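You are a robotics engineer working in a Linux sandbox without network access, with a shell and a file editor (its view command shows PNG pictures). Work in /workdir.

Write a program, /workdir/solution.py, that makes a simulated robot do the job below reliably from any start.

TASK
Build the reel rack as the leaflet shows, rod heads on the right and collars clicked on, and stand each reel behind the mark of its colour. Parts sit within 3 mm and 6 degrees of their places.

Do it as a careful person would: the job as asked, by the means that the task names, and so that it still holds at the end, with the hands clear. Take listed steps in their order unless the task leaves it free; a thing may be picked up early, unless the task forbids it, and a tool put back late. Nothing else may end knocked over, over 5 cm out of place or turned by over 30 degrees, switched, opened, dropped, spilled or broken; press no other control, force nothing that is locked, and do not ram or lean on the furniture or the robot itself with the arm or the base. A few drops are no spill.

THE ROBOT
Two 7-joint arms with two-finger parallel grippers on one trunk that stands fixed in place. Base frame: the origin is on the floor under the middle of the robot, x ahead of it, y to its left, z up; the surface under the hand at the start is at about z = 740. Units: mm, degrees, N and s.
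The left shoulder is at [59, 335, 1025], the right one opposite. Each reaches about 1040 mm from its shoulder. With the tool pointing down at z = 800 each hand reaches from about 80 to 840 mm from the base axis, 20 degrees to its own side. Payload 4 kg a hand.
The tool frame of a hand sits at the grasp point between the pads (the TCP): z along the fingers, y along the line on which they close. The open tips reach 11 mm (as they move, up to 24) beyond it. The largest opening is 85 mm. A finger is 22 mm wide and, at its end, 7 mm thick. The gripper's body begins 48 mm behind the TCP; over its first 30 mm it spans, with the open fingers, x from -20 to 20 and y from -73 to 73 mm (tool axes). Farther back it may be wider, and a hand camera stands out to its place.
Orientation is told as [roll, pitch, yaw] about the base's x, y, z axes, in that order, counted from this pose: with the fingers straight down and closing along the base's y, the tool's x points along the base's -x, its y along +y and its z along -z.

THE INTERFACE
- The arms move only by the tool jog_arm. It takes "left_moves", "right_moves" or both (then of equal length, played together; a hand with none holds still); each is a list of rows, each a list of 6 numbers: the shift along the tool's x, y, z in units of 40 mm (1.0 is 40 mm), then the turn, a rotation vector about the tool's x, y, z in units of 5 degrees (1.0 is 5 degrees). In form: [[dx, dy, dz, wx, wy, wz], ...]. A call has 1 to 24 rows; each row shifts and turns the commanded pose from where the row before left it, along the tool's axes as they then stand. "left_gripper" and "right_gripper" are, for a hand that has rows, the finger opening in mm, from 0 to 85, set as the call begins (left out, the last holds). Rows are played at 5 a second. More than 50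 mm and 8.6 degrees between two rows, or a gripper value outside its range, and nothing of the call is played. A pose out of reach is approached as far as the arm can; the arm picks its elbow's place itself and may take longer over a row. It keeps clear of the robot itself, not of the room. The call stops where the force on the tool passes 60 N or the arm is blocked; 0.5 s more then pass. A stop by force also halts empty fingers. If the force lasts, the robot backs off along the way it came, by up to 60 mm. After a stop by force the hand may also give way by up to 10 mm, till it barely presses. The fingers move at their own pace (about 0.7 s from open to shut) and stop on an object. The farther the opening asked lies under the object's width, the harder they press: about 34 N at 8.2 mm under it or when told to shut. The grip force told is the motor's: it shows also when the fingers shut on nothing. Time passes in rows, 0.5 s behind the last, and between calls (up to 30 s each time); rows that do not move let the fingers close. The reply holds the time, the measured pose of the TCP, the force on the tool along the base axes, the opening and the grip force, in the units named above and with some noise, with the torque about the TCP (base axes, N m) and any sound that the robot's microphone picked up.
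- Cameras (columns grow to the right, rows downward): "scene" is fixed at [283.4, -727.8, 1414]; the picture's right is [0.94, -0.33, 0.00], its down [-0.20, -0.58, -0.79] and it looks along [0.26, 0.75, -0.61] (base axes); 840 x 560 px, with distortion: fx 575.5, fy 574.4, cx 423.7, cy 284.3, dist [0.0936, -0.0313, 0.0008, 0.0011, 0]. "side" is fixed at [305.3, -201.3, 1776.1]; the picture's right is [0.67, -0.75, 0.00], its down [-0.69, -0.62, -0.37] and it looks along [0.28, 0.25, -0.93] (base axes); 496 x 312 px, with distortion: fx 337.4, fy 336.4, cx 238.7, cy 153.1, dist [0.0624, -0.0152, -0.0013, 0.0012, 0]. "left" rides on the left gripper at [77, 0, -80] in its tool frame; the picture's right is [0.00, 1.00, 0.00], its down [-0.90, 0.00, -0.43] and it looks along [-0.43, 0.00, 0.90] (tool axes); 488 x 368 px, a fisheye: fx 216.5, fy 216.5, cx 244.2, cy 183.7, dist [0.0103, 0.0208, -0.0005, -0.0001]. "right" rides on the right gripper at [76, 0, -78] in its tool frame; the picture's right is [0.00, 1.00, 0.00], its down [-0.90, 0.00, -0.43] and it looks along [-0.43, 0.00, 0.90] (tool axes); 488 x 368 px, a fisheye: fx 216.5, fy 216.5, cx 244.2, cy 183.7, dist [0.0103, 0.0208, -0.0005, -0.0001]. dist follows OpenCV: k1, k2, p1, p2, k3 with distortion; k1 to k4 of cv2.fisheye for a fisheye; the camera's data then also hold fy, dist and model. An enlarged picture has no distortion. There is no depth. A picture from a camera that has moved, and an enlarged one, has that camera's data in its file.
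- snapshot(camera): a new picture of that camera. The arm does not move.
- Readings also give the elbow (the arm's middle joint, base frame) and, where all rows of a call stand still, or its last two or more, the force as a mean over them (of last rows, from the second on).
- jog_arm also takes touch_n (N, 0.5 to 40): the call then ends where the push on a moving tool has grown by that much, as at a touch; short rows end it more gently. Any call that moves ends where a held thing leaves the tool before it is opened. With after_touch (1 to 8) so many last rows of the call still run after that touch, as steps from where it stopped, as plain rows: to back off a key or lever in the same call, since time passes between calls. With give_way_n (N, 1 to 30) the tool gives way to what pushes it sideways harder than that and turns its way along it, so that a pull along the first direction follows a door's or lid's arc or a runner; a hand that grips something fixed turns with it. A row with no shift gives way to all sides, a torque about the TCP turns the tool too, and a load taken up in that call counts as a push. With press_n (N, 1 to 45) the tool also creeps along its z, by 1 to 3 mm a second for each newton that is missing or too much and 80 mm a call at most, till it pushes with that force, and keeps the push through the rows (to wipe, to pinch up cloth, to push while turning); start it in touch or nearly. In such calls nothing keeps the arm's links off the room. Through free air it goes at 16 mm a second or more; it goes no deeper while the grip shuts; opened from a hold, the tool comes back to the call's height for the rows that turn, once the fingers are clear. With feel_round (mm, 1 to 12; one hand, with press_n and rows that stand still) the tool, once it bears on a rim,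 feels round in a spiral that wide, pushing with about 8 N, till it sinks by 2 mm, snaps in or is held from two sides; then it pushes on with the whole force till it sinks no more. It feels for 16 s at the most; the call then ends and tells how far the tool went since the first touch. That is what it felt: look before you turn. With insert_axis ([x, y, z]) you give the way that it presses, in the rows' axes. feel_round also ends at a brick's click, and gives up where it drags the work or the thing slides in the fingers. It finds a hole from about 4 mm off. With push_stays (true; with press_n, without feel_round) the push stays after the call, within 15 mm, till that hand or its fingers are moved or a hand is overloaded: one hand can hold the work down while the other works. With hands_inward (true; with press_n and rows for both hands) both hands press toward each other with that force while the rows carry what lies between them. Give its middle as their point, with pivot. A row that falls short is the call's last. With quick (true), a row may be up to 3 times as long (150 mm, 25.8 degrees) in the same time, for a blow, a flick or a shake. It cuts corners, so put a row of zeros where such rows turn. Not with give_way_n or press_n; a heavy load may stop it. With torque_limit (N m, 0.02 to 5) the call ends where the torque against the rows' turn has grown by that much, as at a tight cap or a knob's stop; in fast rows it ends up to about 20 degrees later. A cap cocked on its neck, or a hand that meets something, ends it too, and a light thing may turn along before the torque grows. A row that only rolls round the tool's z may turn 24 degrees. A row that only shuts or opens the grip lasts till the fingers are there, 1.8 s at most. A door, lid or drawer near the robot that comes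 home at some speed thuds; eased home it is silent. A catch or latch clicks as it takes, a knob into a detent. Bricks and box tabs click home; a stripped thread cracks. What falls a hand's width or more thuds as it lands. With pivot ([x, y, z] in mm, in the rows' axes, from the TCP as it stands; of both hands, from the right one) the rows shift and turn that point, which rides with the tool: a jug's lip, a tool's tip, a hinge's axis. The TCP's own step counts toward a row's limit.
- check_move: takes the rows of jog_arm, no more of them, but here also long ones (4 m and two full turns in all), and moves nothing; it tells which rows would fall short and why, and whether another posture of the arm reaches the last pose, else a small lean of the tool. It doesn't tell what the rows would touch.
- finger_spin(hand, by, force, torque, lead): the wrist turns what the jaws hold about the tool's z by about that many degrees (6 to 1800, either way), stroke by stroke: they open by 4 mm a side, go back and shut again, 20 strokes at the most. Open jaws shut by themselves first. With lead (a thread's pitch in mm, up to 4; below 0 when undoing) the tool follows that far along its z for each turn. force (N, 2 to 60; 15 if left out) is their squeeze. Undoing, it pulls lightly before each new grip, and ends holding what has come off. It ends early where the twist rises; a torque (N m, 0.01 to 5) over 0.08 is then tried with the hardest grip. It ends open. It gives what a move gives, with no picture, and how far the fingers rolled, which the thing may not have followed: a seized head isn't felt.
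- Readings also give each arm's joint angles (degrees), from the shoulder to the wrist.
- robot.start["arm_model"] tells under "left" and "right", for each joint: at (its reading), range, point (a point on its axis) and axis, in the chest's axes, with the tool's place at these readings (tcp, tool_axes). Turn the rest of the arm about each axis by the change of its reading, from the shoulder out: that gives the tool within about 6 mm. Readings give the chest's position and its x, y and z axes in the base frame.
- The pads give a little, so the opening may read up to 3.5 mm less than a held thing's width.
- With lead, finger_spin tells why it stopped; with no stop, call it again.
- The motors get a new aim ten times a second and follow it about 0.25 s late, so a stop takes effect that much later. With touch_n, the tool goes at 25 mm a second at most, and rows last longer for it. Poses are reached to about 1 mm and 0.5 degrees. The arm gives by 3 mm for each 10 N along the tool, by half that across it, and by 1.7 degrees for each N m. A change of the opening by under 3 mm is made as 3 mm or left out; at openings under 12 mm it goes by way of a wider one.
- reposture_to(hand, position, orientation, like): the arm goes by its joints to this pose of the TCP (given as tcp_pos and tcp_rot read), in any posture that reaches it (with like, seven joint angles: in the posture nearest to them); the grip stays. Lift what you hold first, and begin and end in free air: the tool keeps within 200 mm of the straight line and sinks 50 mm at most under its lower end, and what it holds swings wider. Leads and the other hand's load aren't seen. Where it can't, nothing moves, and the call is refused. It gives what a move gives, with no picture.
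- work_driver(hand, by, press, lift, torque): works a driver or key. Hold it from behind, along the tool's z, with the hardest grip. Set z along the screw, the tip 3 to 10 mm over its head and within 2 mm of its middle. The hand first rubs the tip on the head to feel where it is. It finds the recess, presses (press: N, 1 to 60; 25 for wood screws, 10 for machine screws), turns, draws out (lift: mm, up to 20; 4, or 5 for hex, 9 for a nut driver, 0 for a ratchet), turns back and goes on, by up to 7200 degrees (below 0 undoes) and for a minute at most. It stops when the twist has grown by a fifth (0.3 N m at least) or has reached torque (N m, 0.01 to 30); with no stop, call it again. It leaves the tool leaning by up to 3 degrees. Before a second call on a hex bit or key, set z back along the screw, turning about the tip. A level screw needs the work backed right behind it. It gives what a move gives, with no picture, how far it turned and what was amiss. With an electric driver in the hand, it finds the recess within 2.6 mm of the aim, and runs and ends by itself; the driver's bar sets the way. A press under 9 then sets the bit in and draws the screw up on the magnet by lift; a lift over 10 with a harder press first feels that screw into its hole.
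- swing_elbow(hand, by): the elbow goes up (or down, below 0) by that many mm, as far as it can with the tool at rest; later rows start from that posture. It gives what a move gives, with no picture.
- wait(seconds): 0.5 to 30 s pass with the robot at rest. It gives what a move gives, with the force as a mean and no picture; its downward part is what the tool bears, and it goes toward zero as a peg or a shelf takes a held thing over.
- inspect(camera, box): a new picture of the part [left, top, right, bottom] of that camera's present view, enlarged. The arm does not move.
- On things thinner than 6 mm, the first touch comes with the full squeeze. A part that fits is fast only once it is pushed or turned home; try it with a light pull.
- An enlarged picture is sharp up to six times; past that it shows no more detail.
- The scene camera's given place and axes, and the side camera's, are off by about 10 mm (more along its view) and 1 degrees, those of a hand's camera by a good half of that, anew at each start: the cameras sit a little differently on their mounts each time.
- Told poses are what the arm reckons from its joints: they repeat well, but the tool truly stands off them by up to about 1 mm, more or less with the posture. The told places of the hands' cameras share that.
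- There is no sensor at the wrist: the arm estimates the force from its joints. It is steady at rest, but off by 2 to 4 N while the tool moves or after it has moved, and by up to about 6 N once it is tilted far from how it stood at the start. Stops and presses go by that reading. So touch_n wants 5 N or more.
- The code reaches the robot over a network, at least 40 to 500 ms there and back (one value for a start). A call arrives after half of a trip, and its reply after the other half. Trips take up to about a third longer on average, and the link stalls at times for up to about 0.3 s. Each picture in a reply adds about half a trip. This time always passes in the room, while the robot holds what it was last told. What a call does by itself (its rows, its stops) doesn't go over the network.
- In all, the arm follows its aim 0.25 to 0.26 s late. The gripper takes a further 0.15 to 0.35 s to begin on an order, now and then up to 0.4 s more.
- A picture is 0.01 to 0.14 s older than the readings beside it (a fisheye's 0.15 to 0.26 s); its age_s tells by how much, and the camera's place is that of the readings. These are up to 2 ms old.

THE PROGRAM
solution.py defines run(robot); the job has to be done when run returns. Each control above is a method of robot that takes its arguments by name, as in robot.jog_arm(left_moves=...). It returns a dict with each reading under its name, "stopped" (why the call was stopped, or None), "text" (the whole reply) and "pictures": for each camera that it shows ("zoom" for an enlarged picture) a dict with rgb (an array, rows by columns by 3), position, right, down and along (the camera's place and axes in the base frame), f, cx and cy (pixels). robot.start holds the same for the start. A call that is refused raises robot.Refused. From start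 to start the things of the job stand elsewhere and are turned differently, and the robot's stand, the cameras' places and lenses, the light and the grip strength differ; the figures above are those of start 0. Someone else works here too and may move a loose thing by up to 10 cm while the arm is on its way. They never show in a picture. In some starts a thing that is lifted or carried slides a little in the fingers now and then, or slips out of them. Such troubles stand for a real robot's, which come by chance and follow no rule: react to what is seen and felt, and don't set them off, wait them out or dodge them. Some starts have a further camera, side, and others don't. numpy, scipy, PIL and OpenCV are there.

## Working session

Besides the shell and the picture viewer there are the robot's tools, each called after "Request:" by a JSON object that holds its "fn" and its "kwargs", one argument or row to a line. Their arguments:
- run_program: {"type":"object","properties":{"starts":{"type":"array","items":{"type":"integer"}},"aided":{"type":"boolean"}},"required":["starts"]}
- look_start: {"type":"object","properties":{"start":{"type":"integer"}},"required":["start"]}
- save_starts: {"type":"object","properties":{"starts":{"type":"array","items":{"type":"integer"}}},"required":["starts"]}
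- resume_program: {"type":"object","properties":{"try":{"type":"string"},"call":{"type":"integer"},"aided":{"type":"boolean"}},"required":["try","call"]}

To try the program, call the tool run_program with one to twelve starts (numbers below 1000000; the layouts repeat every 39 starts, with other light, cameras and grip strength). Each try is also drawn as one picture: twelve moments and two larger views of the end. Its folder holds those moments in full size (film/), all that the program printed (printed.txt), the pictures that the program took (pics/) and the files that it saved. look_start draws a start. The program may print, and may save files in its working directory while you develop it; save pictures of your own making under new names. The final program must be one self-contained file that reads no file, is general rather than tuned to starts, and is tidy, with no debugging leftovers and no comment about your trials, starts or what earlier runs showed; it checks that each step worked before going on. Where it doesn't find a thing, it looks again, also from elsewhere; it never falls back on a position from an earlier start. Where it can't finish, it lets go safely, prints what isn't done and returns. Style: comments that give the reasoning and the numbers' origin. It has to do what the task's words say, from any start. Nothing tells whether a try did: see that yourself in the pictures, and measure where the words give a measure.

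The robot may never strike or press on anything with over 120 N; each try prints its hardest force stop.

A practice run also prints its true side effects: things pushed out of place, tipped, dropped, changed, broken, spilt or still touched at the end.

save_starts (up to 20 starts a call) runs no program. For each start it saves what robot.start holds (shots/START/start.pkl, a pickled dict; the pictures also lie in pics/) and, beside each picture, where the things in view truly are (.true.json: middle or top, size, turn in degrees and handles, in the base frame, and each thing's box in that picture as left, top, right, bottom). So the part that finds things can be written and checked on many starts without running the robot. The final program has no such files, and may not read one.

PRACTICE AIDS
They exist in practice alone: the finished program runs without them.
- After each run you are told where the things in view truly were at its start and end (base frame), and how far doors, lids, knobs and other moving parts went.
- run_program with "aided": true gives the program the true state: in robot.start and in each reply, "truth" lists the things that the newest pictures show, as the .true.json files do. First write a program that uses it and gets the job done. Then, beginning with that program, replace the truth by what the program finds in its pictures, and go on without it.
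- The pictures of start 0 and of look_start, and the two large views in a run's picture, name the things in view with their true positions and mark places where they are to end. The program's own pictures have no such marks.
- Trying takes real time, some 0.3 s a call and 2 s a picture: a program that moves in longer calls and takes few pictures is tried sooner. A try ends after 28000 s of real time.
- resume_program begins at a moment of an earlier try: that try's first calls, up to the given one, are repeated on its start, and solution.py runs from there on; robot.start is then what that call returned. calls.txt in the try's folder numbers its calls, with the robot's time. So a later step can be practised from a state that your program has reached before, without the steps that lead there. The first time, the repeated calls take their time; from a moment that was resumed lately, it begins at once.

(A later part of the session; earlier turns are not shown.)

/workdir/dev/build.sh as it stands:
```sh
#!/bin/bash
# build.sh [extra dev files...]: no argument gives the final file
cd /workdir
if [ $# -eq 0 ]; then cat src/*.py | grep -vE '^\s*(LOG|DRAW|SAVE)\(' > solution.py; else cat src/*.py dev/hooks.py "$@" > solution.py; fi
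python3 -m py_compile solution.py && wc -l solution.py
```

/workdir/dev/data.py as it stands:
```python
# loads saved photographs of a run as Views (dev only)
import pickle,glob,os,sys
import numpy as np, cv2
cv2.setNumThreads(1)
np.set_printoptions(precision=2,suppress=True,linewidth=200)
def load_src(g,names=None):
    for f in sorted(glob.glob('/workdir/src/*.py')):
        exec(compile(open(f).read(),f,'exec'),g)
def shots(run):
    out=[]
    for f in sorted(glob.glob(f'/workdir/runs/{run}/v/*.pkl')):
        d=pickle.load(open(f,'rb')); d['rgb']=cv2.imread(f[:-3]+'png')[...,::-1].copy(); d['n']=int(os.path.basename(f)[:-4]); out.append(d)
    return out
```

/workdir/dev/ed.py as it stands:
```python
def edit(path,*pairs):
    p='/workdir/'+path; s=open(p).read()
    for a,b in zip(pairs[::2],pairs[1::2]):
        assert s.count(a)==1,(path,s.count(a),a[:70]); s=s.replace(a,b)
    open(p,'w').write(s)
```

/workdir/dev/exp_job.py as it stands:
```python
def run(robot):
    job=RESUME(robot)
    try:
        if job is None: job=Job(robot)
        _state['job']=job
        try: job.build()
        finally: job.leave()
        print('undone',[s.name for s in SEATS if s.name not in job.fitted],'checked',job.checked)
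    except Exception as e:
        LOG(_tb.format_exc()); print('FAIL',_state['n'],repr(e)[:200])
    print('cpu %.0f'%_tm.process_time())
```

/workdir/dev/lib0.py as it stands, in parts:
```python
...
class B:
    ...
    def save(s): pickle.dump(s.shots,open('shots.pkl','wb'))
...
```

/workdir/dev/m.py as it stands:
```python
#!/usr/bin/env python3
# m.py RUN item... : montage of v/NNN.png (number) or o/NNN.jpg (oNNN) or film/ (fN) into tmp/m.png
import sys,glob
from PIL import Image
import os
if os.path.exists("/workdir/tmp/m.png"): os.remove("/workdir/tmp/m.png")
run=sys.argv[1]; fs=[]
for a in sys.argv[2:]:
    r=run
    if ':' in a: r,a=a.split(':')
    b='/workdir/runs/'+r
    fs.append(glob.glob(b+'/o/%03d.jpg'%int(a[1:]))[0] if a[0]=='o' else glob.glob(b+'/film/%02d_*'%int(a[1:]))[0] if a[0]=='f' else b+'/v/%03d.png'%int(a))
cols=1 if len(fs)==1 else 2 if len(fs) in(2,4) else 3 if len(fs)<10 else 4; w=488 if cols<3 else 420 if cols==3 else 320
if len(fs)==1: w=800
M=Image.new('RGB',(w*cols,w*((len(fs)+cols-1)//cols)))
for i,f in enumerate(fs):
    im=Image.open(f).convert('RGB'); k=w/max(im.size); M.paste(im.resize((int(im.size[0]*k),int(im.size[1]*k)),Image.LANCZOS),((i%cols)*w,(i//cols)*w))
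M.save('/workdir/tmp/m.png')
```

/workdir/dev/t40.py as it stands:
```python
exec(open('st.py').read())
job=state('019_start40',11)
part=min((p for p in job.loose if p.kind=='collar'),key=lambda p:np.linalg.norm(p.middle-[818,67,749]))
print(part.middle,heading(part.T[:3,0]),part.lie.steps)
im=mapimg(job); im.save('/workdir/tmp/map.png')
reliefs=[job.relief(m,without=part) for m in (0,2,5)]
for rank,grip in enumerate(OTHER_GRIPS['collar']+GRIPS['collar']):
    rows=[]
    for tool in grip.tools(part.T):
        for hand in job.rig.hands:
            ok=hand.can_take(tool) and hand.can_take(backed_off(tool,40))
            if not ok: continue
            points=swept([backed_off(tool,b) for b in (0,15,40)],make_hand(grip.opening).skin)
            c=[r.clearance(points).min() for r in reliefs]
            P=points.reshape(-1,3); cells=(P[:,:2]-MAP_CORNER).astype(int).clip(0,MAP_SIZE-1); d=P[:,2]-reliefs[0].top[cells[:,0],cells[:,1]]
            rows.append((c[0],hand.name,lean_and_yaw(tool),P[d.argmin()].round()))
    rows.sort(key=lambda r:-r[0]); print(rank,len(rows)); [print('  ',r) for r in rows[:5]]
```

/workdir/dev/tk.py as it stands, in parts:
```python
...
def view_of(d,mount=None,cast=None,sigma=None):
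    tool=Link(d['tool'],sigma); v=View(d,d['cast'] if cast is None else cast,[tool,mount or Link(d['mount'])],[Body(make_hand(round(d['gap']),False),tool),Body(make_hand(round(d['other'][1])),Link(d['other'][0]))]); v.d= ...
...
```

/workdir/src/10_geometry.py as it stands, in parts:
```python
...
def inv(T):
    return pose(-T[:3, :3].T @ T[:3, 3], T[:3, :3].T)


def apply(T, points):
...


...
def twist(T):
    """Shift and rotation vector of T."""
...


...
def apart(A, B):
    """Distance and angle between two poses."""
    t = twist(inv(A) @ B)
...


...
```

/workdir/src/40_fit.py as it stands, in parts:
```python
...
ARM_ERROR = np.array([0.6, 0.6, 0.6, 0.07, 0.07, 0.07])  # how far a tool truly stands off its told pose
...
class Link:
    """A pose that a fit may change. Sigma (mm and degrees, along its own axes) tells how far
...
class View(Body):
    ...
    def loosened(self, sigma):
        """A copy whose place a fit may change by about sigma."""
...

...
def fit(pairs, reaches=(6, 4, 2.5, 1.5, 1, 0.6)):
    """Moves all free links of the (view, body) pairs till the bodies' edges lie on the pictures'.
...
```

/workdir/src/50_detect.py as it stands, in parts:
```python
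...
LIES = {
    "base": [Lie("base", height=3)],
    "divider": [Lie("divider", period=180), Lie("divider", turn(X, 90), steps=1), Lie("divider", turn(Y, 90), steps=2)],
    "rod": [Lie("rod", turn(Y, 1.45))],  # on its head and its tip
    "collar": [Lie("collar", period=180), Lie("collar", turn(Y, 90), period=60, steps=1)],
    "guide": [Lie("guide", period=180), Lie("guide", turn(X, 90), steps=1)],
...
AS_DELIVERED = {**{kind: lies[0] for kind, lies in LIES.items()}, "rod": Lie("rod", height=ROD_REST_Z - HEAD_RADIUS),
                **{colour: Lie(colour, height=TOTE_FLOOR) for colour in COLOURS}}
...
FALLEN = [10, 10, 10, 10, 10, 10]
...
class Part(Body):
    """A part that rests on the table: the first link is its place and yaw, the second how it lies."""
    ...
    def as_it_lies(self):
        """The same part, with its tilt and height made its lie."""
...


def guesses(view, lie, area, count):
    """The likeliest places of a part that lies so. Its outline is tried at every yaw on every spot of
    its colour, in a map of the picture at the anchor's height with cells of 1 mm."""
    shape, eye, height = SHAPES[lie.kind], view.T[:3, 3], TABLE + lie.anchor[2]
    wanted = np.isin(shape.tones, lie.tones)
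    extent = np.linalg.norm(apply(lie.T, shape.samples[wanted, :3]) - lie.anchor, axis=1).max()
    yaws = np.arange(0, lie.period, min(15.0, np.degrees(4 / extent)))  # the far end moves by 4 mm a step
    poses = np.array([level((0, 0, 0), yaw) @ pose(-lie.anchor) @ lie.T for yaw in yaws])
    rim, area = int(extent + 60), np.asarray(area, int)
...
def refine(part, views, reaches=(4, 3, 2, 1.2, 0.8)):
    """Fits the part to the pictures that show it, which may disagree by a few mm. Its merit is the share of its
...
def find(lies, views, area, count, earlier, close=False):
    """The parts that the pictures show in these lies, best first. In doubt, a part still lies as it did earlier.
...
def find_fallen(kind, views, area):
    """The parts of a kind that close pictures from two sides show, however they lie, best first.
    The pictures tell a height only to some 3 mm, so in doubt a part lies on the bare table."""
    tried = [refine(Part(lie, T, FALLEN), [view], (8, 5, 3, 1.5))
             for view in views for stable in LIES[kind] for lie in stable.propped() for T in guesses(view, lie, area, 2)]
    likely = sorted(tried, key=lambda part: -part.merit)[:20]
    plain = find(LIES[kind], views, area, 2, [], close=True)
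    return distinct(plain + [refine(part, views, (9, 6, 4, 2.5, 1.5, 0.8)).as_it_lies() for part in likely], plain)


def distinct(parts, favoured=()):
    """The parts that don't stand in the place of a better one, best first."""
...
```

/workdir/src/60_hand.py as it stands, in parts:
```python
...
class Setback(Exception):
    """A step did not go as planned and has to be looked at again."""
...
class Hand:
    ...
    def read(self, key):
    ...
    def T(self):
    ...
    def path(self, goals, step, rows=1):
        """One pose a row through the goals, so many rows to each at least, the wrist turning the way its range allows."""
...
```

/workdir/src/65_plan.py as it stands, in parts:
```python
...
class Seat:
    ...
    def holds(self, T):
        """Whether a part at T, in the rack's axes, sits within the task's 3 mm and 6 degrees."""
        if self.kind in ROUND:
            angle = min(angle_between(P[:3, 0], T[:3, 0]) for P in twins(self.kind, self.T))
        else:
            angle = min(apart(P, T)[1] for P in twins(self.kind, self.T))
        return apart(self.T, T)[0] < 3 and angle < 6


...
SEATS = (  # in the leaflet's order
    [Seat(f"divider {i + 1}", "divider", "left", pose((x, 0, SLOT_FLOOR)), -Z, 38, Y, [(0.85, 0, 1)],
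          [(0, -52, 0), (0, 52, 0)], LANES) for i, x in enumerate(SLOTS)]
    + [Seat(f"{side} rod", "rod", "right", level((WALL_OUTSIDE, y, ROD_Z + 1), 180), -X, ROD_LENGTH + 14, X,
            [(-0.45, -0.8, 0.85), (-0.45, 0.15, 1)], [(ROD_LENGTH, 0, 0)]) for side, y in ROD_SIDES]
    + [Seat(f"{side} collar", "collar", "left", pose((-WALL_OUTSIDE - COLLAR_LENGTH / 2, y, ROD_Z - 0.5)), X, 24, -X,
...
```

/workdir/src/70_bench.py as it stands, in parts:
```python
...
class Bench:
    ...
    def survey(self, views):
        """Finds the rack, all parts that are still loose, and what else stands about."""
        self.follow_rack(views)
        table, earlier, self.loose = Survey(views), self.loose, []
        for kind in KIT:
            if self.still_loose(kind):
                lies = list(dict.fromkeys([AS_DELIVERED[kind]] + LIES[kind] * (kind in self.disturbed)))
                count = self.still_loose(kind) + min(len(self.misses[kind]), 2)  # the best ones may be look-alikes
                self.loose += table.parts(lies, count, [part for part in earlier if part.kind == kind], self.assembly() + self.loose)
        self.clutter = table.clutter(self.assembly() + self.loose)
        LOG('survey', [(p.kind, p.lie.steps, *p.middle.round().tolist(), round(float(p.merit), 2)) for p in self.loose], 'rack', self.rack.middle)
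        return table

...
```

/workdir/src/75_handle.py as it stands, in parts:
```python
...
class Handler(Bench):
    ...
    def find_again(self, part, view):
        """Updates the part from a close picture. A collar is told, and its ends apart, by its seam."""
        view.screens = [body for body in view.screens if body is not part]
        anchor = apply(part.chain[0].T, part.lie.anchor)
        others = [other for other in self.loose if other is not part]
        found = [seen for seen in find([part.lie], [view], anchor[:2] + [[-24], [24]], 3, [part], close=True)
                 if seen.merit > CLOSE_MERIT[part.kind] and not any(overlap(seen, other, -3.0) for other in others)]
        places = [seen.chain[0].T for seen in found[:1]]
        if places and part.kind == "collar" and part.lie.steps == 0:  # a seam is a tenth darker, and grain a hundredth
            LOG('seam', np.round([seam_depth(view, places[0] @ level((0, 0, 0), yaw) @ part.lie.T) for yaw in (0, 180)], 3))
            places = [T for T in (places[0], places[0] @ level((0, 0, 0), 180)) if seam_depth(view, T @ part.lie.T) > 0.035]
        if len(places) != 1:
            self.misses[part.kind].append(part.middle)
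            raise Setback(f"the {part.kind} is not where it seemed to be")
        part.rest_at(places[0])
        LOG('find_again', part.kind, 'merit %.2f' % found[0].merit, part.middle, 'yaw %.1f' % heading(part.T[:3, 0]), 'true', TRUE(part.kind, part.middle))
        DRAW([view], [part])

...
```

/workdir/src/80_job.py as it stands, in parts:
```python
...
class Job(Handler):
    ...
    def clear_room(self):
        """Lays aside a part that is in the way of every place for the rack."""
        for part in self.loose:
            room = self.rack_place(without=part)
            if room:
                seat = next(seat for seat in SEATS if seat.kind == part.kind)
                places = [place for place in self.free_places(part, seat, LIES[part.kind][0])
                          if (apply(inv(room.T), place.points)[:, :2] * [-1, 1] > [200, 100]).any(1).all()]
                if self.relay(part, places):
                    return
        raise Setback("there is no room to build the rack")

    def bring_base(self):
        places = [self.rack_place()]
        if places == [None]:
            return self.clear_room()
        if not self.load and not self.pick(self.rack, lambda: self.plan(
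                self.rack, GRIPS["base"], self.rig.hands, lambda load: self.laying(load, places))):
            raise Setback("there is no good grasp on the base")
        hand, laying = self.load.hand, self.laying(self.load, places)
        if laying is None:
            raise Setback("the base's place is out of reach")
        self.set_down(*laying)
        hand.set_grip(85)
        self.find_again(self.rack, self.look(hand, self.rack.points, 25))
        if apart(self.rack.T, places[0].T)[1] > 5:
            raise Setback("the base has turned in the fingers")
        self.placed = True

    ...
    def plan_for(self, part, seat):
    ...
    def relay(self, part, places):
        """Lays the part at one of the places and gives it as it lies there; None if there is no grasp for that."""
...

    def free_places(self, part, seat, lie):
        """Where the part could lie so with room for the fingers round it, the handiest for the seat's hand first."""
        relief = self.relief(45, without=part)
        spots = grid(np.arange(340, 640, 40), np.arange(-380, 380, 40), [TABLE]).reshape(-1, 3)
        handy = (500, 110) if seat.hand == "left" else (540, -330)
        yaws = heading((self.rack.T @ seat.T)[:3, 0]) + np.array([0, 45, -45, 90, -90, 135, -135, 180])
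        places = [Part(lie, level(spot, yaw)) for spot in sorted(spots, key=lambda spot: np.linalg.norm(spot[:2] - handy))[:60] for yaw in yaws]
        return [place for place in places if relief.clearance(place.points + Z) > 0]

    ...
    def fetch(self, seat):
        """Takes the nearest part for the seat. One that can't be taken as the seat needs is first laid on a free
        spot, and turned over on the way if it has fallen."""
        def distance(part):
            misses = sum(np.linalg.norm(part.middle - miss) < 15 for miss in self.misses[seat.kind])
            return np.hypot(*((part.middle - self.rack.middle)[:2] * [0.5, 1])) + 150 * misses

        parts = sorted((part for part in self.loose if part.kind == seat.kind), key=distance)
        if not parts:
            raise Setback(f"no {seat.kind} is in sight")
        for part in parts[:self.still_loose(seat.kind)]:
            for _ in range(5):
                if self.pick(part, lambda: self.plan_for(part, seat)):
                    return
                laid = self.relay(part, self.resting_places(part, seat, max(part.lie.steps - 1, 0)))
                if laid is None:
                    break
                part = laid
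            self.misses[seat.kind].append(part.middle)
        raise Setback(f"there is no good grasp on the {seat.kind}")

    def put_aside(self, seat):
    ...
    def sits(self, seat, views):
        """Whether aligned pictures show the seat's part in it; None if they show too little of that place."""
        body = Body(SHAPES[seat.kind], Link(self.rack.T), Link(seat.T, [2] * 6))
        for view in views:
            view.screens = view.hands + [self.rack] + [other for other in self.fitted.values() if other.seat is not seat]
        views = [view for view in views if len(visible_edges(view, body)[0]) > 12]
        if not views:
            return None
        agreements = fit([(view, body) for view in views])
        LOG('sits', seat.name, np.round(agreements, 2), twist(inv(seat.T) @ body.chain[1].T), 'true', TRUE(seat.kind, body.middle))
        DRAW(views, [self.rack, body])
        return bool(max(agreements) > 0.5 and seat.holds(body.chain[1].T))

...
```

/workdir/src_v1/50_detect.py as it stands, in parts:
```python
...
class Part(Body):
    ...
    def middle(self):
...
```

View /workdir/tmp/map.png

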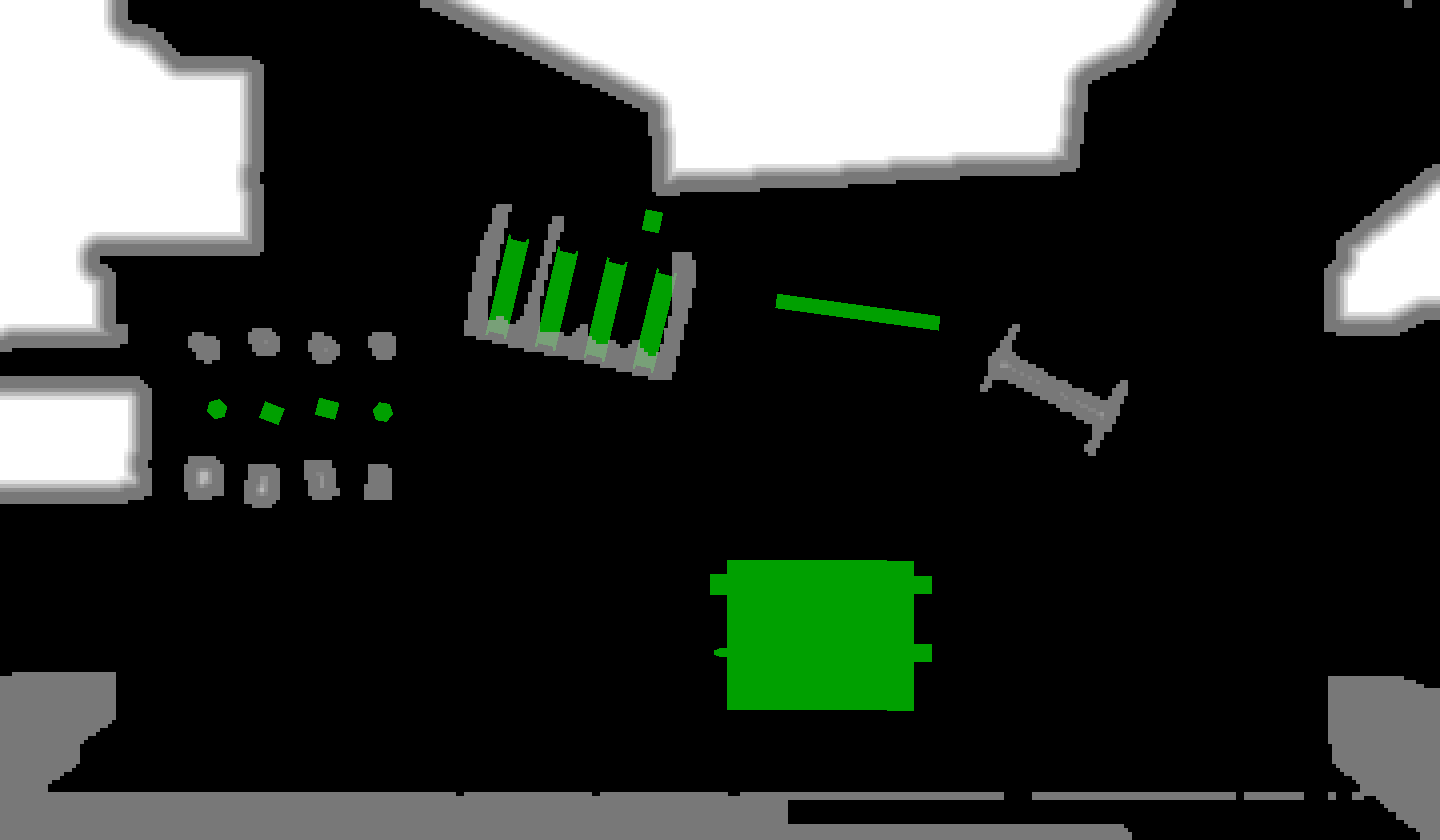

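```bash
cd /workdir/dev && cat tk.py; cat test_rod5.py | head -40; grep -a "photo" ../runs/019_start48/log.txt | grep study | head -4; grep -ah "find_again collar" ../runs/01[4-9]*/log.txt | awk '{print $6}' | sort | uniq -c; cat dry.py
```

```text
# dev toolkit: loads src pieces
import sys; sys.path.insert(0,'/workdir/dev')
from data import *
from PIL import Image, ImageDraw
load_src(globals()); PIXEL_CENTRE=0.5
def casts(start):
    st=pickle.load(open(f'/workdir/shots/{start}/start.pkl','rb')); return {h:colour_cast(st['pictures'][h]['rgb']) for h in('left','right')}
def view_of(d,mount=None,cast=None,sigma=None):
    tool=Link(d['tool'],sigma); v=View(d,d['cast'] if cast is None else cast,[tool,mount or Link(d['mount'])],[Body(make_hand(round(d['gap']),False),tool),Body(make_hand(round(d['other'][1])),Link(d['other'][0]))]); v.d=d; return v
def tool_of(r,h): return pose(r[h+'_tcp_pos'],Rotation.from_euler('xyz',r[h+'_tcp_rot'],degrees=True).as_matrix()@POINT_DOWN)
def cam_of(p):
    u,_,vt=np.linalg.svd(np.c_[p['right'],p['down'],p['along']]); return pose(p['position'],u@vt)
def overlay(view,bodies,k=2,gamma=0.7):
    im=Image.fromarray((255*(np.clip(view.rgb/1.5,0,1))**gamma).astype('u1')).resize((view.size[0]*k,view.size[1]*k),Image.BICUBIC); D=ImageDraw.Draw(im)
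    for b in bodies:
        _,px,n,_=visible_edges(view,b); _,_,m,c,sc=match_edges(view,b,1.0)
        for p,mm,cc,s in zip((px+0.5-PIXEL_CENTRE)*k,m,c,sc):
            D.ellipse([p[0]-1,p[1]-1,p[0]+1,p[1]+1],fill=(0,255,0) if cc>.2 and abs(mm)<max(1.5,.5*s) else (255,0,255))
    return im
def mont(ims,cols,w=None):
    w=w or ims[0].size[0]; h=int(w*ims[0].size[1]/ims[0].size[0]); M=Image.new('RGB',(cols*w,h*((len(ims)+cols-1)//cols)))
    for i,a in enumerate(ims): M.paste(a.resize((w,h),Image.LANCZOS),((i%cols)*w,(i//cols)*h))
    return M
def fit_params(make,par,free,pairs_of,iters=4,reach=1.0):
    """alternating Gauss-Newton on shape parameters, with the links marginalised"""
    for it in range(iters):
        sh=make(par); pairs=pairs_of(sh); sc=fit(pairs,(reach,max(.6,reach*.6)))
        links=list({id(l):l for p in pairs for b in p for l in b.chain if l.sigma is not None}.values()); ix={id(l):6*i for i,l in enumerate(links)}
        n=6*len(links); Js=[];ms=[];ws=[]
        shs=[]
        for k in free:
            q=dict(par); q[k]+=1e-3; shs.append(make(q))
        for v,b in pairs:
            pts,rates,m,c,s=match_edges(v,b,reach)
            J=np.zeros((len(pts),n+len(free)))
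            for sg,mv in((1,b),(-1,v)):
                for l,mo in mv.motions(pts): J[:,ix[id(l)]:ix[id(l)]+6]+=sg*np.einsum('nij,nj->ni',mo,rates)
            key=[k for k in sh if sh[k] is b.shape] if isinstance(sh,dict) else [None]
            if key and len(pts):
                from scipy.spatial import cKDTree
                loc=apply(inv(b.T),pts)
                for i,s2 in enumerate(shs):
                    s2=s2[key[0]] if key[0] is not None else s2
                    d,j=cKDTree(s2.samples[:,:3]).query(loc)
                    dd=np.where(d[:,None]<0.02,(s2.samples[j,:3]-loc)/1e-3,0)
                    J[:,n+i]=((dd@b.T[:3,:3].T)*rates).sum(1)
            Js.append(J);ms.append(m);ws.append(c/(1+(m/np.maximum(1,.3*reach*s))**2)**2)
        J=np.vstack(Js);m=np.concatenate(ms);w=np.concatenate(ws)
        st=np.r_[np.concatenate([l.sigma for l in links])**-2.,[1/9.]*len(free)]
        dr=np.r_[np.concatenate([twist(inv(l.first)@l.T) for l in links]),[0]*len(free)]
        H=J.T*w@J+np.diag(st); x=np.linalg.solve(H,J.T@(w*m)-st*dr); sd=np.sqrt(np.diag(np.linalg.inv(H)))[n:]
        for l in links: l.T=l.T@from_twist(x[ix[id(l)]:ix[id(l)]+6])
        for i,k in enumerate(free): par[k]+=x[n+i]
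    print('rms px %.2f'%np.sqrt((w*m*m).sum()/w.sum()),'agree',np.round(sc,2))
    print(' '.join('%s=%.2f(%.2f)'%(k,par[k],s) for k,s in zip(free,sd)))
    return pairs
np.set_printoptions(precision=2,suppress=True,linewidth=200)
exec(open('/workdir/dev/tk.py').read())
import re
def LOG(*a): pass
def one(f):
    d=pickle.load(open(f,'rb')); d['rgb']=cv2.imread(f[:-3]+'png')[...,::-1].copy(); d['n']=int(os.path.basename(f)[:-4]); return d
runs=[r for r in sorted(os.listdir('/workdir/runs')) if r[:3] in sys.argv[1].split(',')]
if os.environ.get('PATCH'): exec(open(os.environ['PATCH']).read())
for run in runs:
    log=open(f'/workdir/runs/{run}/log.txt',errors='ignore').read()
    ms=list(re.finditer(r'\[(\d+) \d+s\] find_again rod merit (\S+) \[(.*?)\] yaw (\S+)',log))
    if not ms: continue
    C=[one(f'/workdir/runs/{run}/v/%03d.pkl'%int(m[1])) for m in ms[:2]]
    W=[one(f) for f in sorted(glob.glob(f'/workdir/runs/{run}/v/*.pkl'))[:4]]
    V=[view_of(d,Link(C[0]['mount'])) for d in W if d['hand']==C[0]['hand']]
    tr=[np.array(t['centre']) for t in {tuple(t['centre']):t for d in W for t in d['truth'] if 'steel' in t['name']}.values()]
    F=find([AS_DELIVERED['rod']],V,WORK_AREA,7,[])
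    err=lambda p:min(np.linalg.norm(p.middle-t) for t in tr)
    s='%-12s wide '%run+' '.join('%.2f/%.0f'%(p.merit,err(p)) for p in F[:4])+' | close'
    for d,m in zip(C,ms):
        v=view_of(d); mid=np.array(m[3].split(),float); yaw=float(m[4])
        P=min(F[:2],key=lambda p:np.linalg.norm(p.middle-mid)); anchor=apply(P.chain[0].T,P.lie.anchor)
        G=find([P.lie],[v],anchor[:2]+[[-24],[24]],3,[P],True); p=G[0]
        hd=apply(p.T,(-9,0,0))-apply(level(mid,yaw),(-99.6,0,0))
        s+='  %.2f (was %s) dyaw %.1f/%.1f head %s'%(p.merit,m[2][:4],wrap(heading(p.T[:3,0])-yaw),wrap(heading(p.T[:3,0])-heading(P.T[:3,0])),hd[:2].round(1))
    print(s,flush=True)
      2 0.70
      1 0.81
      3 0.83
      2 0.95
      3 0.97
      1 0.98
    158 1.00
# kinematic dry run of the planning: no pictures, a perfect arm
import sys,json,time,copy,traceback; sys.path.insert(0,'/workdir/dev')
from data import *
load_src(globals())
VERB='-v' in sys.argv
def LOG(*a):
    if VERB: print(*a)
def DRAW(*a): pass
def SAVE(j,n=''): LOG('=====',n,'%.1f'%time.process_time())
def TRUE(*a): pass
class Mock:
    class Refused(Exception): pass
    def __init__(s,start):
        s.start=pickle.load(open(f'/workdir/shots/{start}/start.pkl','rb')); s.r=dict(s.start); s.rows=0; s.job=None; s.bad=[]
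        s.T={h:pose(s.r[h+'_tcp_pos'],Rotation.from_euler('xyz',s.r[h+'_tcp_rot'],True).as_matrix()@POINT_DOWN) for h in('left','right')}
    def swing_elbow(s,**k): return s.r
    def reposture_to(s,**k): s.r=dict(s.r); s.r[k['hand']+'_joint angles']=k['like']; return s.r
    def jog_arm(s,**k):
        r=s.r=dict(s.r); n=0
        for h in('left','right'):
            hand=getattr(s.job.rig,h)
            for row in k.get(h+'_moves',[]):
                t=np.array(row)*np.repeat([40,5],3)
                if np.linalg.norm(t[:3])>50 or np.linalg.norm(t[3:])>8.6: raise s.Refused('row %s'%t)
                s.T[h]=s.T[h]@from_twist(t)
                if hand.stretch(s.T[h])>730: s.bad.append((h,round(hand.stretch(s.T[h])),[f.name for f in traceback.extract_stack()][-7:-3]))
            n=max(n,len(k.get(h+'_moves',[])))
            r[h+'_tcp_pos']=s.T[h][:3,3].tolist(); r[h+'_tcp_rot']=Rotation.from_matrix(s.T[h][:3,:3]@POINT_DOWN).as_euler('xyz',True).tolist()
            q=list(r[h+'_joint angles']); q[6]=(180-hand.winding(s.T[h]))*hand.side; r[h+'_joint angles']=q
            g=k.get(h+'_gripper')
            if g is not None:
                w=getattr(s,'width',0) if g==0 and getattr(s,'picking',None) else 0
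                r[h+'_finger_gap']=max(g,w); r[h+'_grasp_force']=30*(g==0)
        s.rows+=n+3; r['stopped']=None; r['heard']='snap'; return r
def truth(start):
    th={}
    for f in glob.glob(f'/workdir/shots/{start}/pics/*.true.json'):
        for t in json.load(open(f))['things']: th[(t['name'],tuple(t.get('centre',[0])))]=t
    return list(th.values())
class Dry(Job):
    def calibrate(s):
        c=np.full(MAP_SIZE,TABLE,np.float32); xs,ys=np.meshgrid(np.arange(840)+200,np.arange(1440)-720,indexing='ij')
        c+=np.clip((xs-830)*2.3,0,300)
        reels=[t for t in s.tr if t['name'].endswith(' reel')]; a,b=[np.array(f(reels,key=lambda t:t['centre'][1])['centre']) for f in(min,max)]
        ax=heading(b-a); loc=np.stack([xs-(a+b)[0]/2,ys-(a+b)[1]/2],-1)@turn(Z,ax)[:2,:2]
        c[(abs(loc[...,0])<112)&(abs(loc[...,1])<62)]=TABLE+30
        rods=[t for t in s.tr if 'steel' in t['name']]; d=np.subtract(rods[0]['centre'],rods[1]['centre'])
        for t in [t for t in s.tr if 'rest' not in t['name']]+[dict(name='rest',centre=np.mean([r['centre'] for r in rods],0),yaw=heading(d)+90)]:
            n,at=t['name'],(*t['centre'][:2],TABLE)
            if 'base' in n: s.rack=Part(LIES['base'][0],level(at,t['yaw'])@pose((0,16.5,0)))
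            elif 'divider' in n: s.loose.append(Part(AS_DELIVERED['divider'],level(at,t['yaw'])))
            elif 'guide' in n: s.loose.append(Part(AS_DELIVERED['guide'],level(at,t['yaw'])))
            elif 'collar' in n: s.loose.append(Part(AS_DELIVERED['collar'],level(at,s.rng.uniform(0,360))))
            elif n.endswith(' reel'): s.loose.append(Part(AS_DELIVERED[n.split()[0]],level(at,ax)))
            elif 'rest' in n:
                l=np.stack([xs-at[0],ys-at[1]],-1)@turn(Z,t['yaw'])[:2,:2]; c[(abs(l[...,0])<70)&(abs(l[...,1])<42)]=TABLE+30
                fl=180*s.rng.integers(2)
                for u in s.tr:
                    if 'steel' in u['name']: s.loose.append(Part(AS_DELIVERED['rod'],level((*u['centre'][:2],TABLE),t['yaw']+fl)@pose((-90.6,0,0))))
        s.clutter=c
    def look(s,*a,**k): return type('V',(),dict(screens=[]))()
    def find_again(s,*a): pass
    def align(s,*a): pass
    def sits(s,*a): return True
    def measure(s,seat):
        load=s.load; reach = 90 if load.kind in COLOURS + ("guide",) else 70
        points = apply(s.rack.T, PLATE) if load.kind == "collar" else apply(load.T, seat.leads).mean(0) + box([-reach, reach], [-reach, reach], [0])
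        for eye in seat.eyes: s.watch(s.rig.other(load.hand),points,s.rack.T[:3,:3]@eye)
    def pick(s,part,plan):
        def p():
            l=plan()
            if l: s.rig.robot.width=l.grip.width
            return l
        s.rig.robot.picking=True
        try: ok=Job.pick(s,part,p)
        finally: s.rig.robot.picking=False
        if ok: s.picks.append(part.kind[0]+s.load.hand.name[0].upper()+'%d'%angle_between(s.load.grasp[:3,2],-Z))
        return ok
    def recover(s,*a): raise RuntimeError('setback')
def agreement(*a): return 1
def make(start):
    m=Mock(start); j=m.job=Dry(m); j.tr=truth(start); j.rng=np.random.default_rng(start); j.picks=[]; return m,j
if __name__=='__main__':
  for start in [int(a) for a in sys.argv[1:] if a!='-v']:
    m,j=make(start); t0=time.process_time()
    try: j.build(); j.leave()
    except RuntimeError as e: pass
    except Exception: traceback.print_exc()
    print(start,'cpu %.0f'%(time.process_time()-t0),'sim %.0f'%(m.rows/5),'rack',j.rack.T[:2,3],' '.join(j.picks),m.bad[:3],flush=True)
```

```bash
cd /workdir/dev && grep -a "find_again collar merit 0.[78]" ../runs/01[4-9]*/log.txt | cut -c1-220; grep -a "photo" ../runs/019_start48/log.txt | sed -n '/\[22[6-9]\|\[23[0-2]/p'; grep -aH "study rod" ../runs/01[4-8]*/log.txt | cut -c1-250 | head
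cat > t48.py <<'E'
exec(open('st.py').read())
def one(run,n):
    f=f'/workdir/runs/{run}/v/%03d.pkl'%n; d=pickle.load(open(f,'rb')); d['rgb']=cv2.imread(f[:-3]+'png')[...,::-1].copy(); return d
run='019_start48'
ns=[int(os.path.basename(f)[:-4]) for f in sorted(glob.glob(f'/workdir/runs/{run}/v/*.pkl')) if 'study' in pickle.load(open(f,'rb'))['tag']][:4]
print(ns)
for a,b in (ns[:2],ns[2:]):
    V=[view_of(one(run,n)) for n in (a,b)]
    for lie in (AS_DELIVERED['rod'],LIES['rod'][0]):
        for p in find([lie],V,np.array([724,-236])+[[-170],[170]],2,[],close=True)[:2]:
            W=[v.loosened(2*ARM_ERROR) for v in V]; ag=fit([(v,p) for v in W],(4,3,2,1.2,.8))
            print(p.middle,'%.2f'%p.merit,np.round(ag,2),'chi2 %.1f'%sum(((twist(inv(v.chain[0].first)@v.chain[0].T)/v.chain[0].sigma)**2).sum() for v in W))
            q=refine(Part(lie,p.chain[0].T,FALLEN),V,(9,6,4,2.5,1.5,.8)); print('   free',q.middle,'%.2f'%q.merit,q.T[2,0])
E
python3 t48.py
```

```text
../runs/014_start2/log.txt:[334 784s] find_again collar merit 0.83 [671.56  45.01 748.76] yaw -101.0 true ([672.0, 44.0, 749.0], 62.0, 90)
../runs/014_start2/log.txt:[365 888s] find_again collar merit 0.83 [671.92  44.86 748.97] yaw -101.0 true ([672.0, 44.0, 749.0], 62.0, 90)
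../runs/014_start2/log.txt:[458 1185s] find_again collar merit 0.83 [672.17  44.81 749.41] yaw -101.2 true ([672.0, 44.0, 749.0], 62.0, 90)
../runs/016_start13/log.txt:[405 1002s] find_again collar merit 0.70 [581.82 440.38 750.42] yaw -109.5 true ([443.0, 1.0, 773.0], 178.0, 90)
../runs/016_start13/log.txt:[491 1292s] find_again collar merit 0.81 [766.66  -3.23 745.91] yaw -70.9 true ([766.0, -4.0, 749.0], 92.0, 90)
../runs/016_start9/log.txt:[434 977s] find_again collar merit 0.70 [564.2  173.48 748.3 ] yaw 69.0 true ([565.0, 172.0, 749.0], -21.0, 90)
[226 464s] photo right watch/look/_photo2 f=729
[228 468s] photo right watch/look/_photo2 f=330
[232 477s] photo right watch/look/_photo2 f=297
../runs/015_start10/log.txt:[215 410s] study rod [587.97 687.11 758.  ] [(0, array([565., 697., 750.]), 0.42), (0, array([624., 522., 778.]), 0.35), (0, array([590., 659., 778.]), 0.31), (0, array([559., 757., 763.]), 0.3)] true ([454.0, -103.0, 773.
../runs/015_start10/log.txt:[240 497s] study rod [587.73 687.56 757.91] [(0, array([671., 629., 781.]), 0.44), (0, array([676., 609., 752.]), 0.41), (0, array([615., 529., 769.]), 0.36), (0, array([574., 661., 798.]), 0.33)] true ([454.0, -103.0, 773
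../runs/015_start10/log.txt:[265 584s] study rod [586.71 687.3  757.8 ] [(0, array([612., 559., 745.]), 0.46), (0, array([670., 609., 785.]), 0.41), (0, array([787., 767., 788.]), 0.38), (0, array([760., 751., 811.]), 0.35), (0, array([574., 656., 79
../runs/015_start10/log.txt:[299 687s] study rod [611.   559.02 745.44] [(0, array([592., 642., 751.]), 0.42), (0, array([550., 559., 769.]), 0.4), (0, array([505., 555., 739.]), 0.39), (0, array([525., 553., 797.]), 0.31)] true ([454.0, -103.0, 773.
../runs/015_start7/log.txt:[229 430s] study rod [ 436.46 -311.13  746.5 ] [(0, array([ 439., -310.,  742.]), 0.79)] true ([438.0, -311.0, 747.0], 61.0, 91)
[]Traceback (most recent call last):
  File "/workdir/dev/t48.py", line 7, in <module>
    for a,b in (ns[:2],ns[2:]):
        ^^^
ValueError: not enough values to unpack (expected 2, got 0)
```

```bash
cd /workdir/dev && grep -a "study rod" ../runs/019_start48/log.txt | head -2 | cut -c1-30; grep -a "photo" ../runs/019_start48/log.txt | sed -n '/\[25[6-9]\|\[26[0-2]/p'; sed -i 's/^ns=.*/ns=[228,232,258,261]/' t48.py; python3 t48.py
```

```text
[232 477s] study rod [ 724.8  
[261 576s] study rod [ 724.37 
[256 565s] photo right watch/look/_photo2 f=729
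[258 569s] photo right watch/look/_photo2 f=330
[261 576s] photo right watch/look/_photo2 f=296
[228, 232, 258, 261]
[ 774.24 -232.86  758.03] 0.89 [0.93 0.97] chi2 0.8
   free [ 774.75 -232.8   757.65] 0.90 -0.011813929571613374
[ 724.49 -236.27  758.  ] 0.88 [0.92 0.94] chi2 0.2
   free [ 724.18 -235.6   759.71] 0.90 -0.00168589354933947
[ 727.06 -234.73  746.7 ] 0.86 [0.92 0.85] chi2 3.6
   free [ 724.33 -235.59  759.37] 0.90 -0.0032333697361938353
[ 779.18 -231.83  746.72] 0.86 [0.93 0.87] chi2 3.2
   free [ 774.67 -232.76  757.54] 0.90 -0.011465916630770106
[ 724.03 -235.76  758.07] 0.90 [0.96 0.97] chi2 1.1
   free [ 723.9  -235.76  759.84] 0.89 0.006188004232596288
[ 774.05 -232.97  758.03] 0.89 [0.91 0.97] chi2 0.5
   free [ 773.92 -232.88  758.96] 0.89 0.0007276628022482347
[ 726.92 -234.89  746.68] 0.88 [0.97 0.86] chi2 2.9
   free [ 724.06 -235.74  759.46] 0.89 0.0041777935564299455
[ 779.04 -231.89  746.69] 0.86 [0.91 0.86] chi2 2.4
   free [ 773.81 -232.8   758.94] 0.89 0.0007084850568676625
```

```bash
cd /workdir/dev && cat > p1.py <<'E'
from ed import edit
edit('src/50_detect.py',
'''    The pictures tell a height only to some 3 mm, so in doubt a part lies on the bare table."""
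''','''    The pictures tell a height only to some 3 mm, so a usual lie that fits about as well is taken for the true one."""
''',
'''    likely = sorted(tried, key=lambda part: -part.merit)[:20]
    plain = find(LIES[kind], views, area, 2, [], close=True)
    return distinct(plain + [refine(part, views, (9, 6, 4, 2.5, 1.5, 0.8)).as_it_lies() for part in likely], plain)
''','''    usual = [part for lie in usual_lies(kind) for part in find([lie], views, area, 2, [], close=True)]
    likely = sorted(tried, key=lambda part: -part.merit)[:20] + [Part(part.lie, part.chain[0].T, FALLEN) for part in usual]
    found = distinct([refine(part, views, (9, 6, 4, 2.5, 1.5, 0.8)).as_it_lies() for part in likely])
    return [max((plain for plain in usual if np.linalg.norm(plain.middle - part.middle) < 6 and plain.merit > part.merit - 0.06),
                key=lambda plain: plain.merit, default=part) for part in found]
''',
'''def guesses(view, lie, area, count):''','''def usual_lies(kind):
    return list(dict.fromkeys([AS_DELIVERED[kind]] + LIES[kind]))


def guesses(view, lie, area, count):''')
edit('src/70_bench.py',
'''lies = list(dict.fromkeys([AS_DELIVERED[kind]] + LIES[kind] * (kind in self.disturbed)))''',
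'''lies = usual_lies(kind) if kind in self.disturbed else [AS_DELIVERED[kind]]''')
edit('src/65_plan.py',
'''        """Whether a part at T, in the rack's axes, sits within the task's 3 mm and 6 degrees."""
''','''        """Whether a part at T, in the rack's axes, sits within the task's 3 mm and 6 degrees.
        A rod may stand out three times as far: its collar draws it home."""
''',
'''        return apart(self.T, T)[0] < 3 and angle < 6
''','''        off = apply(inv(self.T), T[:3, 3]) / [3 if self.kind == "rod" else 1, 1, 1]
        return np.linalg.norm(off) < 3 and angle < 6
''')
edit('src/75_handle.py',
'''        if len(places) != 1:
''','''        elif places and part.kind == "collar" and found[0].merit < 0.9:  # on its end, only its outline tells it from a pulley
            places = []
        if len(places) != 1:
''')
edit('src/80_job.py',
'''            if room:
                seat = next(seat for seat in SEATS if seat.kind == part.kind)
                places = [place for place in self.free_places(part, seat, LIES[part.kind][0])
                          if (apply(inv(room.T), place.points)[:, :2] * [-1, 1] > [200, 100]).any(1).all()]
                if self.relay(part, places):
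                    return
''','''            if room and self.lay_aside(part, lambda points: (apply(inv(room.T), points)[:, :2] * [-1, 1] > [200, 100]).any(1)):
                return
''',
'''    def free_places(self, part, seat, lie):''','''    def lay_aside(self, part, out_of_the_way):
        """Lays a part whose turn hasn't come where all its points are out of the way. Tells whether it could."""
        seat = next(seat for seat in SEATS if seat.kind == part.kind)
        places = (place for place in self.free_places(part, seat, LIES[part.kind][0])
                  if out_of_the_way(place.points).all() and self.plan_for(place, seat))
        return self.relay(part, list(itertools.islice(places, 24))) is not None

    def unblock(self, part):
        """Lays aside the nearest neighbour that may keep the hands from the part. Tells whether there was one."""
        def distances(points):
            return np.linalg.norm((points - part.middle)[:, :2], axis=1)

        near = [other for other in self.loose if other is not part and other.kind != "collar" and distances(other.points).min() < 110]
        return any(self.lay_aside(other, lambda points: distances(points) > 180)
                   for other in sorted(near, key=lambda other: distances(other.points).min()))

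    def free_places(self, part, seat, lie):''',
'''            self.misses[seat.kind].append(part.middle)
        raise Setback(f"there is no good grasp on the {seat.kind}")
''','''            stuck.append(part)
        if any(self.unblock(part) for part in stuck):
            raise Setback(f"a neighbour of the {seat.kind} had to be laid aside")
        self.misses[seat.kind] += [part.middle for part in stuck]
        raise Setback(f"there is no good grasp on the {seat.kind}")
''',
'''        parts = sorted((part for part in self.loose if part.kind == seat.kind), key=distance)
''','''        parts, stuck = sorted((part for part in self.loose if part.kind == seat.kind), key=distance), []
''',
'''            raise Setback("there is no good grasp on the base")
''','''            raise Setback("a neighbour of the base had to be laid aside" if self.unblock(self.rack) else "there is no good grasp on the base")
''',
'''Link(seat.T, [2] * 6))''','''Link(seat.T, [6 if seat.kind == "rod" else 2] + [2] * 5))''')
E
python3 p1.py && cd .. && dev/build.sh dev/exp_job.py && cd dev && cat > t48.py <<'E'
exec(open('st.py').read())
def one(run,n):
    f=f'/workdir/runs/{run}/v/%03d.pkl'%n; d=pickle.load(open(f,'rb')); d['rgb']=cv2.imread(f[:-3]+'png')[...,::-1].copy(); return d
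for run,ns,kind,site in [('019_start48',(228,232),'rod',(724,-236)),('019_start48',(258,261),'rod',(724,-236))]:
    V=[view_of(one(run,n)) for n in ns]
    print([(p.lie.steps,p.middle.round(),round(p.merit,2),p.lie in usual_lies(kind)) for p in find_fallen(kind,V,np.array(site)+[[-170],[170]])])
E
python3 t48.py; cd ..; dev/res.sh 019_start40 305
```

```text
2087 solution.py
[(0, array([ 724., -236.,  758.]), np.float64(0.88), True), (0, array([ 774., -233.,  758.]), np.float64(0.89), True)]
[(0, array([ 724., -236.,  758.]), np.float64(0.9), True), (0, array([ 774., -233.,  758.]), np.float64(0.89), True), (0, array([ 700., -229.,  815.]), np.float64(0.49), False)]
/workdir/runs/019_start40/st/305_t573.3.pkl
```

```bash
cd /workdir/dev && cat > p1.py <<'E'
from ed import edit
edit('src/80_job.py','''.all() and self.plan_for(place, seat))''','''.all() and (not self.placed or self.plan_for(place, seat)))''')
E
python3 p1.py && cd .. && dev/build.sh dev/exp_job.py
```

```text
2087 solution.py
```

Request:
{"fn": "resume_program", "kwargs": {
  "try": "019_start40",
  "call": 305
}}

```text
start 40: the program ran to its end; ended at 1171 s after 195 calls; force stops 0; side effects: none; picture: runs/020_start40/film.png
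truly, at the start (base frame, mm): reel rack base middle [564.0, -96.0, 763.0], turned 167.0 degrees; black divider middle [496.0, 239.0, 771.0], turned -111.0 degrees; black divider middle [579.0, 183.0, 771.0], turned -90.0 degrees; black divider middle [543.0, 145.0, 771.0], turned -93.0 degrees; black divider middle [544.0, 110.0, 771.0], turned -91.0 degrees; black divider middle [511.0, 32.0, 771.0], turned -93.0 degrees; steel rod middle [627.0, -319.0, 758.0], turned -29.0 degrees; steel rod middle [672.0, -341.0, 758.0], turned -29.0 degrees; grey tape guide middle [728.0, -137.0, 750.0], turned 82.0 degrees; blue reel middle [753.0, 213.0, 793.0], turned 23.0 degrees; yellow reel middle [742.0, 164.0, 793.0], turned 23.0 degrees; red reel middle [730.0, 114.0, 793.0], turned 23.0 degrees; green reel middle [719.0, 65.0, 793.0], turned 23.0 degrees; orange collar middle [776.0, -16.0, 749.0], turned 58.0 degrees; orange collar middle [791.0, -72.0, 749.0], turned 88.0 degrees; rod rest middle [649.0, -330.0, 750.0], turned -117.0 degrees
truly, at the end (base frame, mm): reel rack base middle [405.0, -100.0, 763.0], turned -90.0 degrees; black divider middle [422.0, -173.0, 781.0], turned -90.0 degrees; black divider middle [421.0, -137.0, 781.0], turned -90.0 degrees; black divider middle [422.0, -100.0, 781.0], turned -90.0 degrees; black divider middle [422.0, -63.0, 781.0], turned -90.0 degrees; black divider middle [421.0, -27.0, 781.0], turned -90.0 degrees; steel rod middle [456.0, -102.0, 773.0], turned 0.0 degrees; steel rod middle [388.0, -102.0, 773.0], turned 0.0 degrees; grey tape guide middle [728.0, -137.0, 750.0], turned 82.0 degrees; blue reel middle [753.0, 213.0, 793.0], turned -103.0 degrees; yellow reel middle [342.0, 99.0, 791.0], turned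 135.0 degrees; red reel middle [545.0, 175.0, 791.0], turned 135.0 degrees; green reel middle [501.0, 96.0, 791.0], turned 135.0 degrees; orange collar middle [818.0, 67.0, 749.0], turned 56.0 degrees; orange collar middle [456.0, 3.0, 773.0], turned 0.0 degrees; blue servo middle [554.0, 449.0, 757.0], turned -97.0 degrees
front collar: a neighbour of the collar had to be laid aside
front collar: a neighbour of the collar had to be laid aside
front collar: a neighbour of the collar had to be laid aside
front collar: there is no good grasp on the collar
front collar: there is no good grasp on the collar
front collar: there is no good grasp on the collar
front collar: there is no good grasp on the collar
undone ['front collar', 'tape guide', 'green reel', 'red reel', 'blue reel', 'yellow reel'] checked False
cpu 241
```

```bash
cd /workdir/dev && ls ../runs/020_start40/st; sed -i "s/job=state('019_start40',11)/job=state(sys.argv[1],int(sys.argv[2]))/; s/im.save/im.crop((300,0,1000,500)).save/" t40.py; python3 t40.py 020_start40 1;  python3 t40.py 020_start40 2; python3 m.py 020_start40 f11; python3 -c "
from PIL import Image
a=Image.open('/workdir/tmp/map.png');b=Image.open('/workdir/tmp/m.png').crop((0,0,800,540));M=Image.new('RGB',(1500,540));M.paste(a,(0,0));M.paste(b,(700,0));M.save('/workdir/tmp/m.png')"
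```

```text
305_t573.3.pkl
338_t656.3.pkl
379_t777.6.pkl
419_t900.4.pkl
444_t989.7.pkl
470_t1072.7.pkl
498_t1161.5.pkl
[820.14  66.93 748.49] 80.973307434551 0
0 8
   (np.float64(-21.541124945519073), 'right', (array([ 46.15, -14.18,   0.  ]), np.float64(78.29845900614599)), array([791.,  60., 748.]))
   (np.float64(-21.541124945519073), 'right', (array([ 46.15, -14.18,   0.  ]), np.float64(-101.70154099385402)), array([791.,  60., 748.]))
   (np.float64(-21.76710494654867), 'right', (array([ 27.21, -17.04,   0.  ]), np.float64(77.74605927604331)), array([791.,  63., 748.]))
   (np.float64(-21.76710494654867), 'right', (array([ 27.21, -17.04,   0.  ]), np.float64(-102.25394072395669)), array([791.,  63., 748.]))
   (np.float64(-21.794420539169778), 'right', (array([ 32.99, -18.22,   0.  ]), np.float64(77.06037852956746)), array([790.,  62., 748.]))
1 4
   (np.float64(-27.064834915688607), 'left', (array([ -2.82, -17.78,   0.  ]), np.float64(170.97233650489088)), array([739., 107., 813.]))
   (np.float64(-32.86129584580294), 'left', (array([ -8.83, -16.76,   0.  ]), np.float64(170.02118505019024)), array([742., 121., 811.]))
   (np.float64(-35.504677371755065), 'left', (array([ -3.76, -23.7 ,   0.  ]), np.float64(170.97200441848608)), array([732., 108., 805.]))
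   (np.float64(-45.43991576593373), 'left', (array([ -4.7 , -29.63,   0.  ]), np.float64(170.97166485010396)), array([777.,  94., 799.]))
2 0
[820.16  66.94 748.45] 78.13886129291525 0
0 10
   (np.float64(-6.620656651808076), 'right', (array([ 45.4 , -16.44,   0.  ]), np.float64(-104.53622253961933)), array([844.,  56., 763.]))
   (np.float64(-10.424748499976886), 'right', (array([ 39.59, -15.03,   0.  ]), np.float64(75.83236948178673)), array([844.,  55., 760.]))
   (np.float64(-10.424748499976886), 'right', (array([ 39.59, -15.03,   0.  ]), np.float64(-104.16763051821327)), array([844.,  55., 760.]))
   (np.float64(-14.005752588245286), 'right', (array([ 26.33, -18.36,   0.  ]), np.float64(-105.08852725925037)), array([760.,  47., 776.]))
   (np.float64(-14.822971777486941), 'right', (array([ 26.33, -18.36,   0.  ]), np.float64(74.91147274074963)), array([757.,  49., 780.]))
1 4
   (np.float64(-4.353618522094166), 'left', (array([ -9.65, -16.3 ,   0.  ]), np.float64(167.1865077647705)), array([784., 143., 840.]))
   (np.float64(-14.357159263643666), 'left', (array([ -3.69, -17.62,   0.  ]), np.float64(168.13765856540803)), array([787., 143., 830.]))
   (np.float64(-27.280093022778942), 'left', (array([ -4.93, -23.49,   0.  ]), np.float64(168.1372471973448)), array([784., 143., 817.]))
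   (np.float64(-28.46494146324642), 'left', (array([ -6.16, -29.36,   0.  ]), np.float64(168.13682656107167)), array([780., 145., 816.]))
2 0
```

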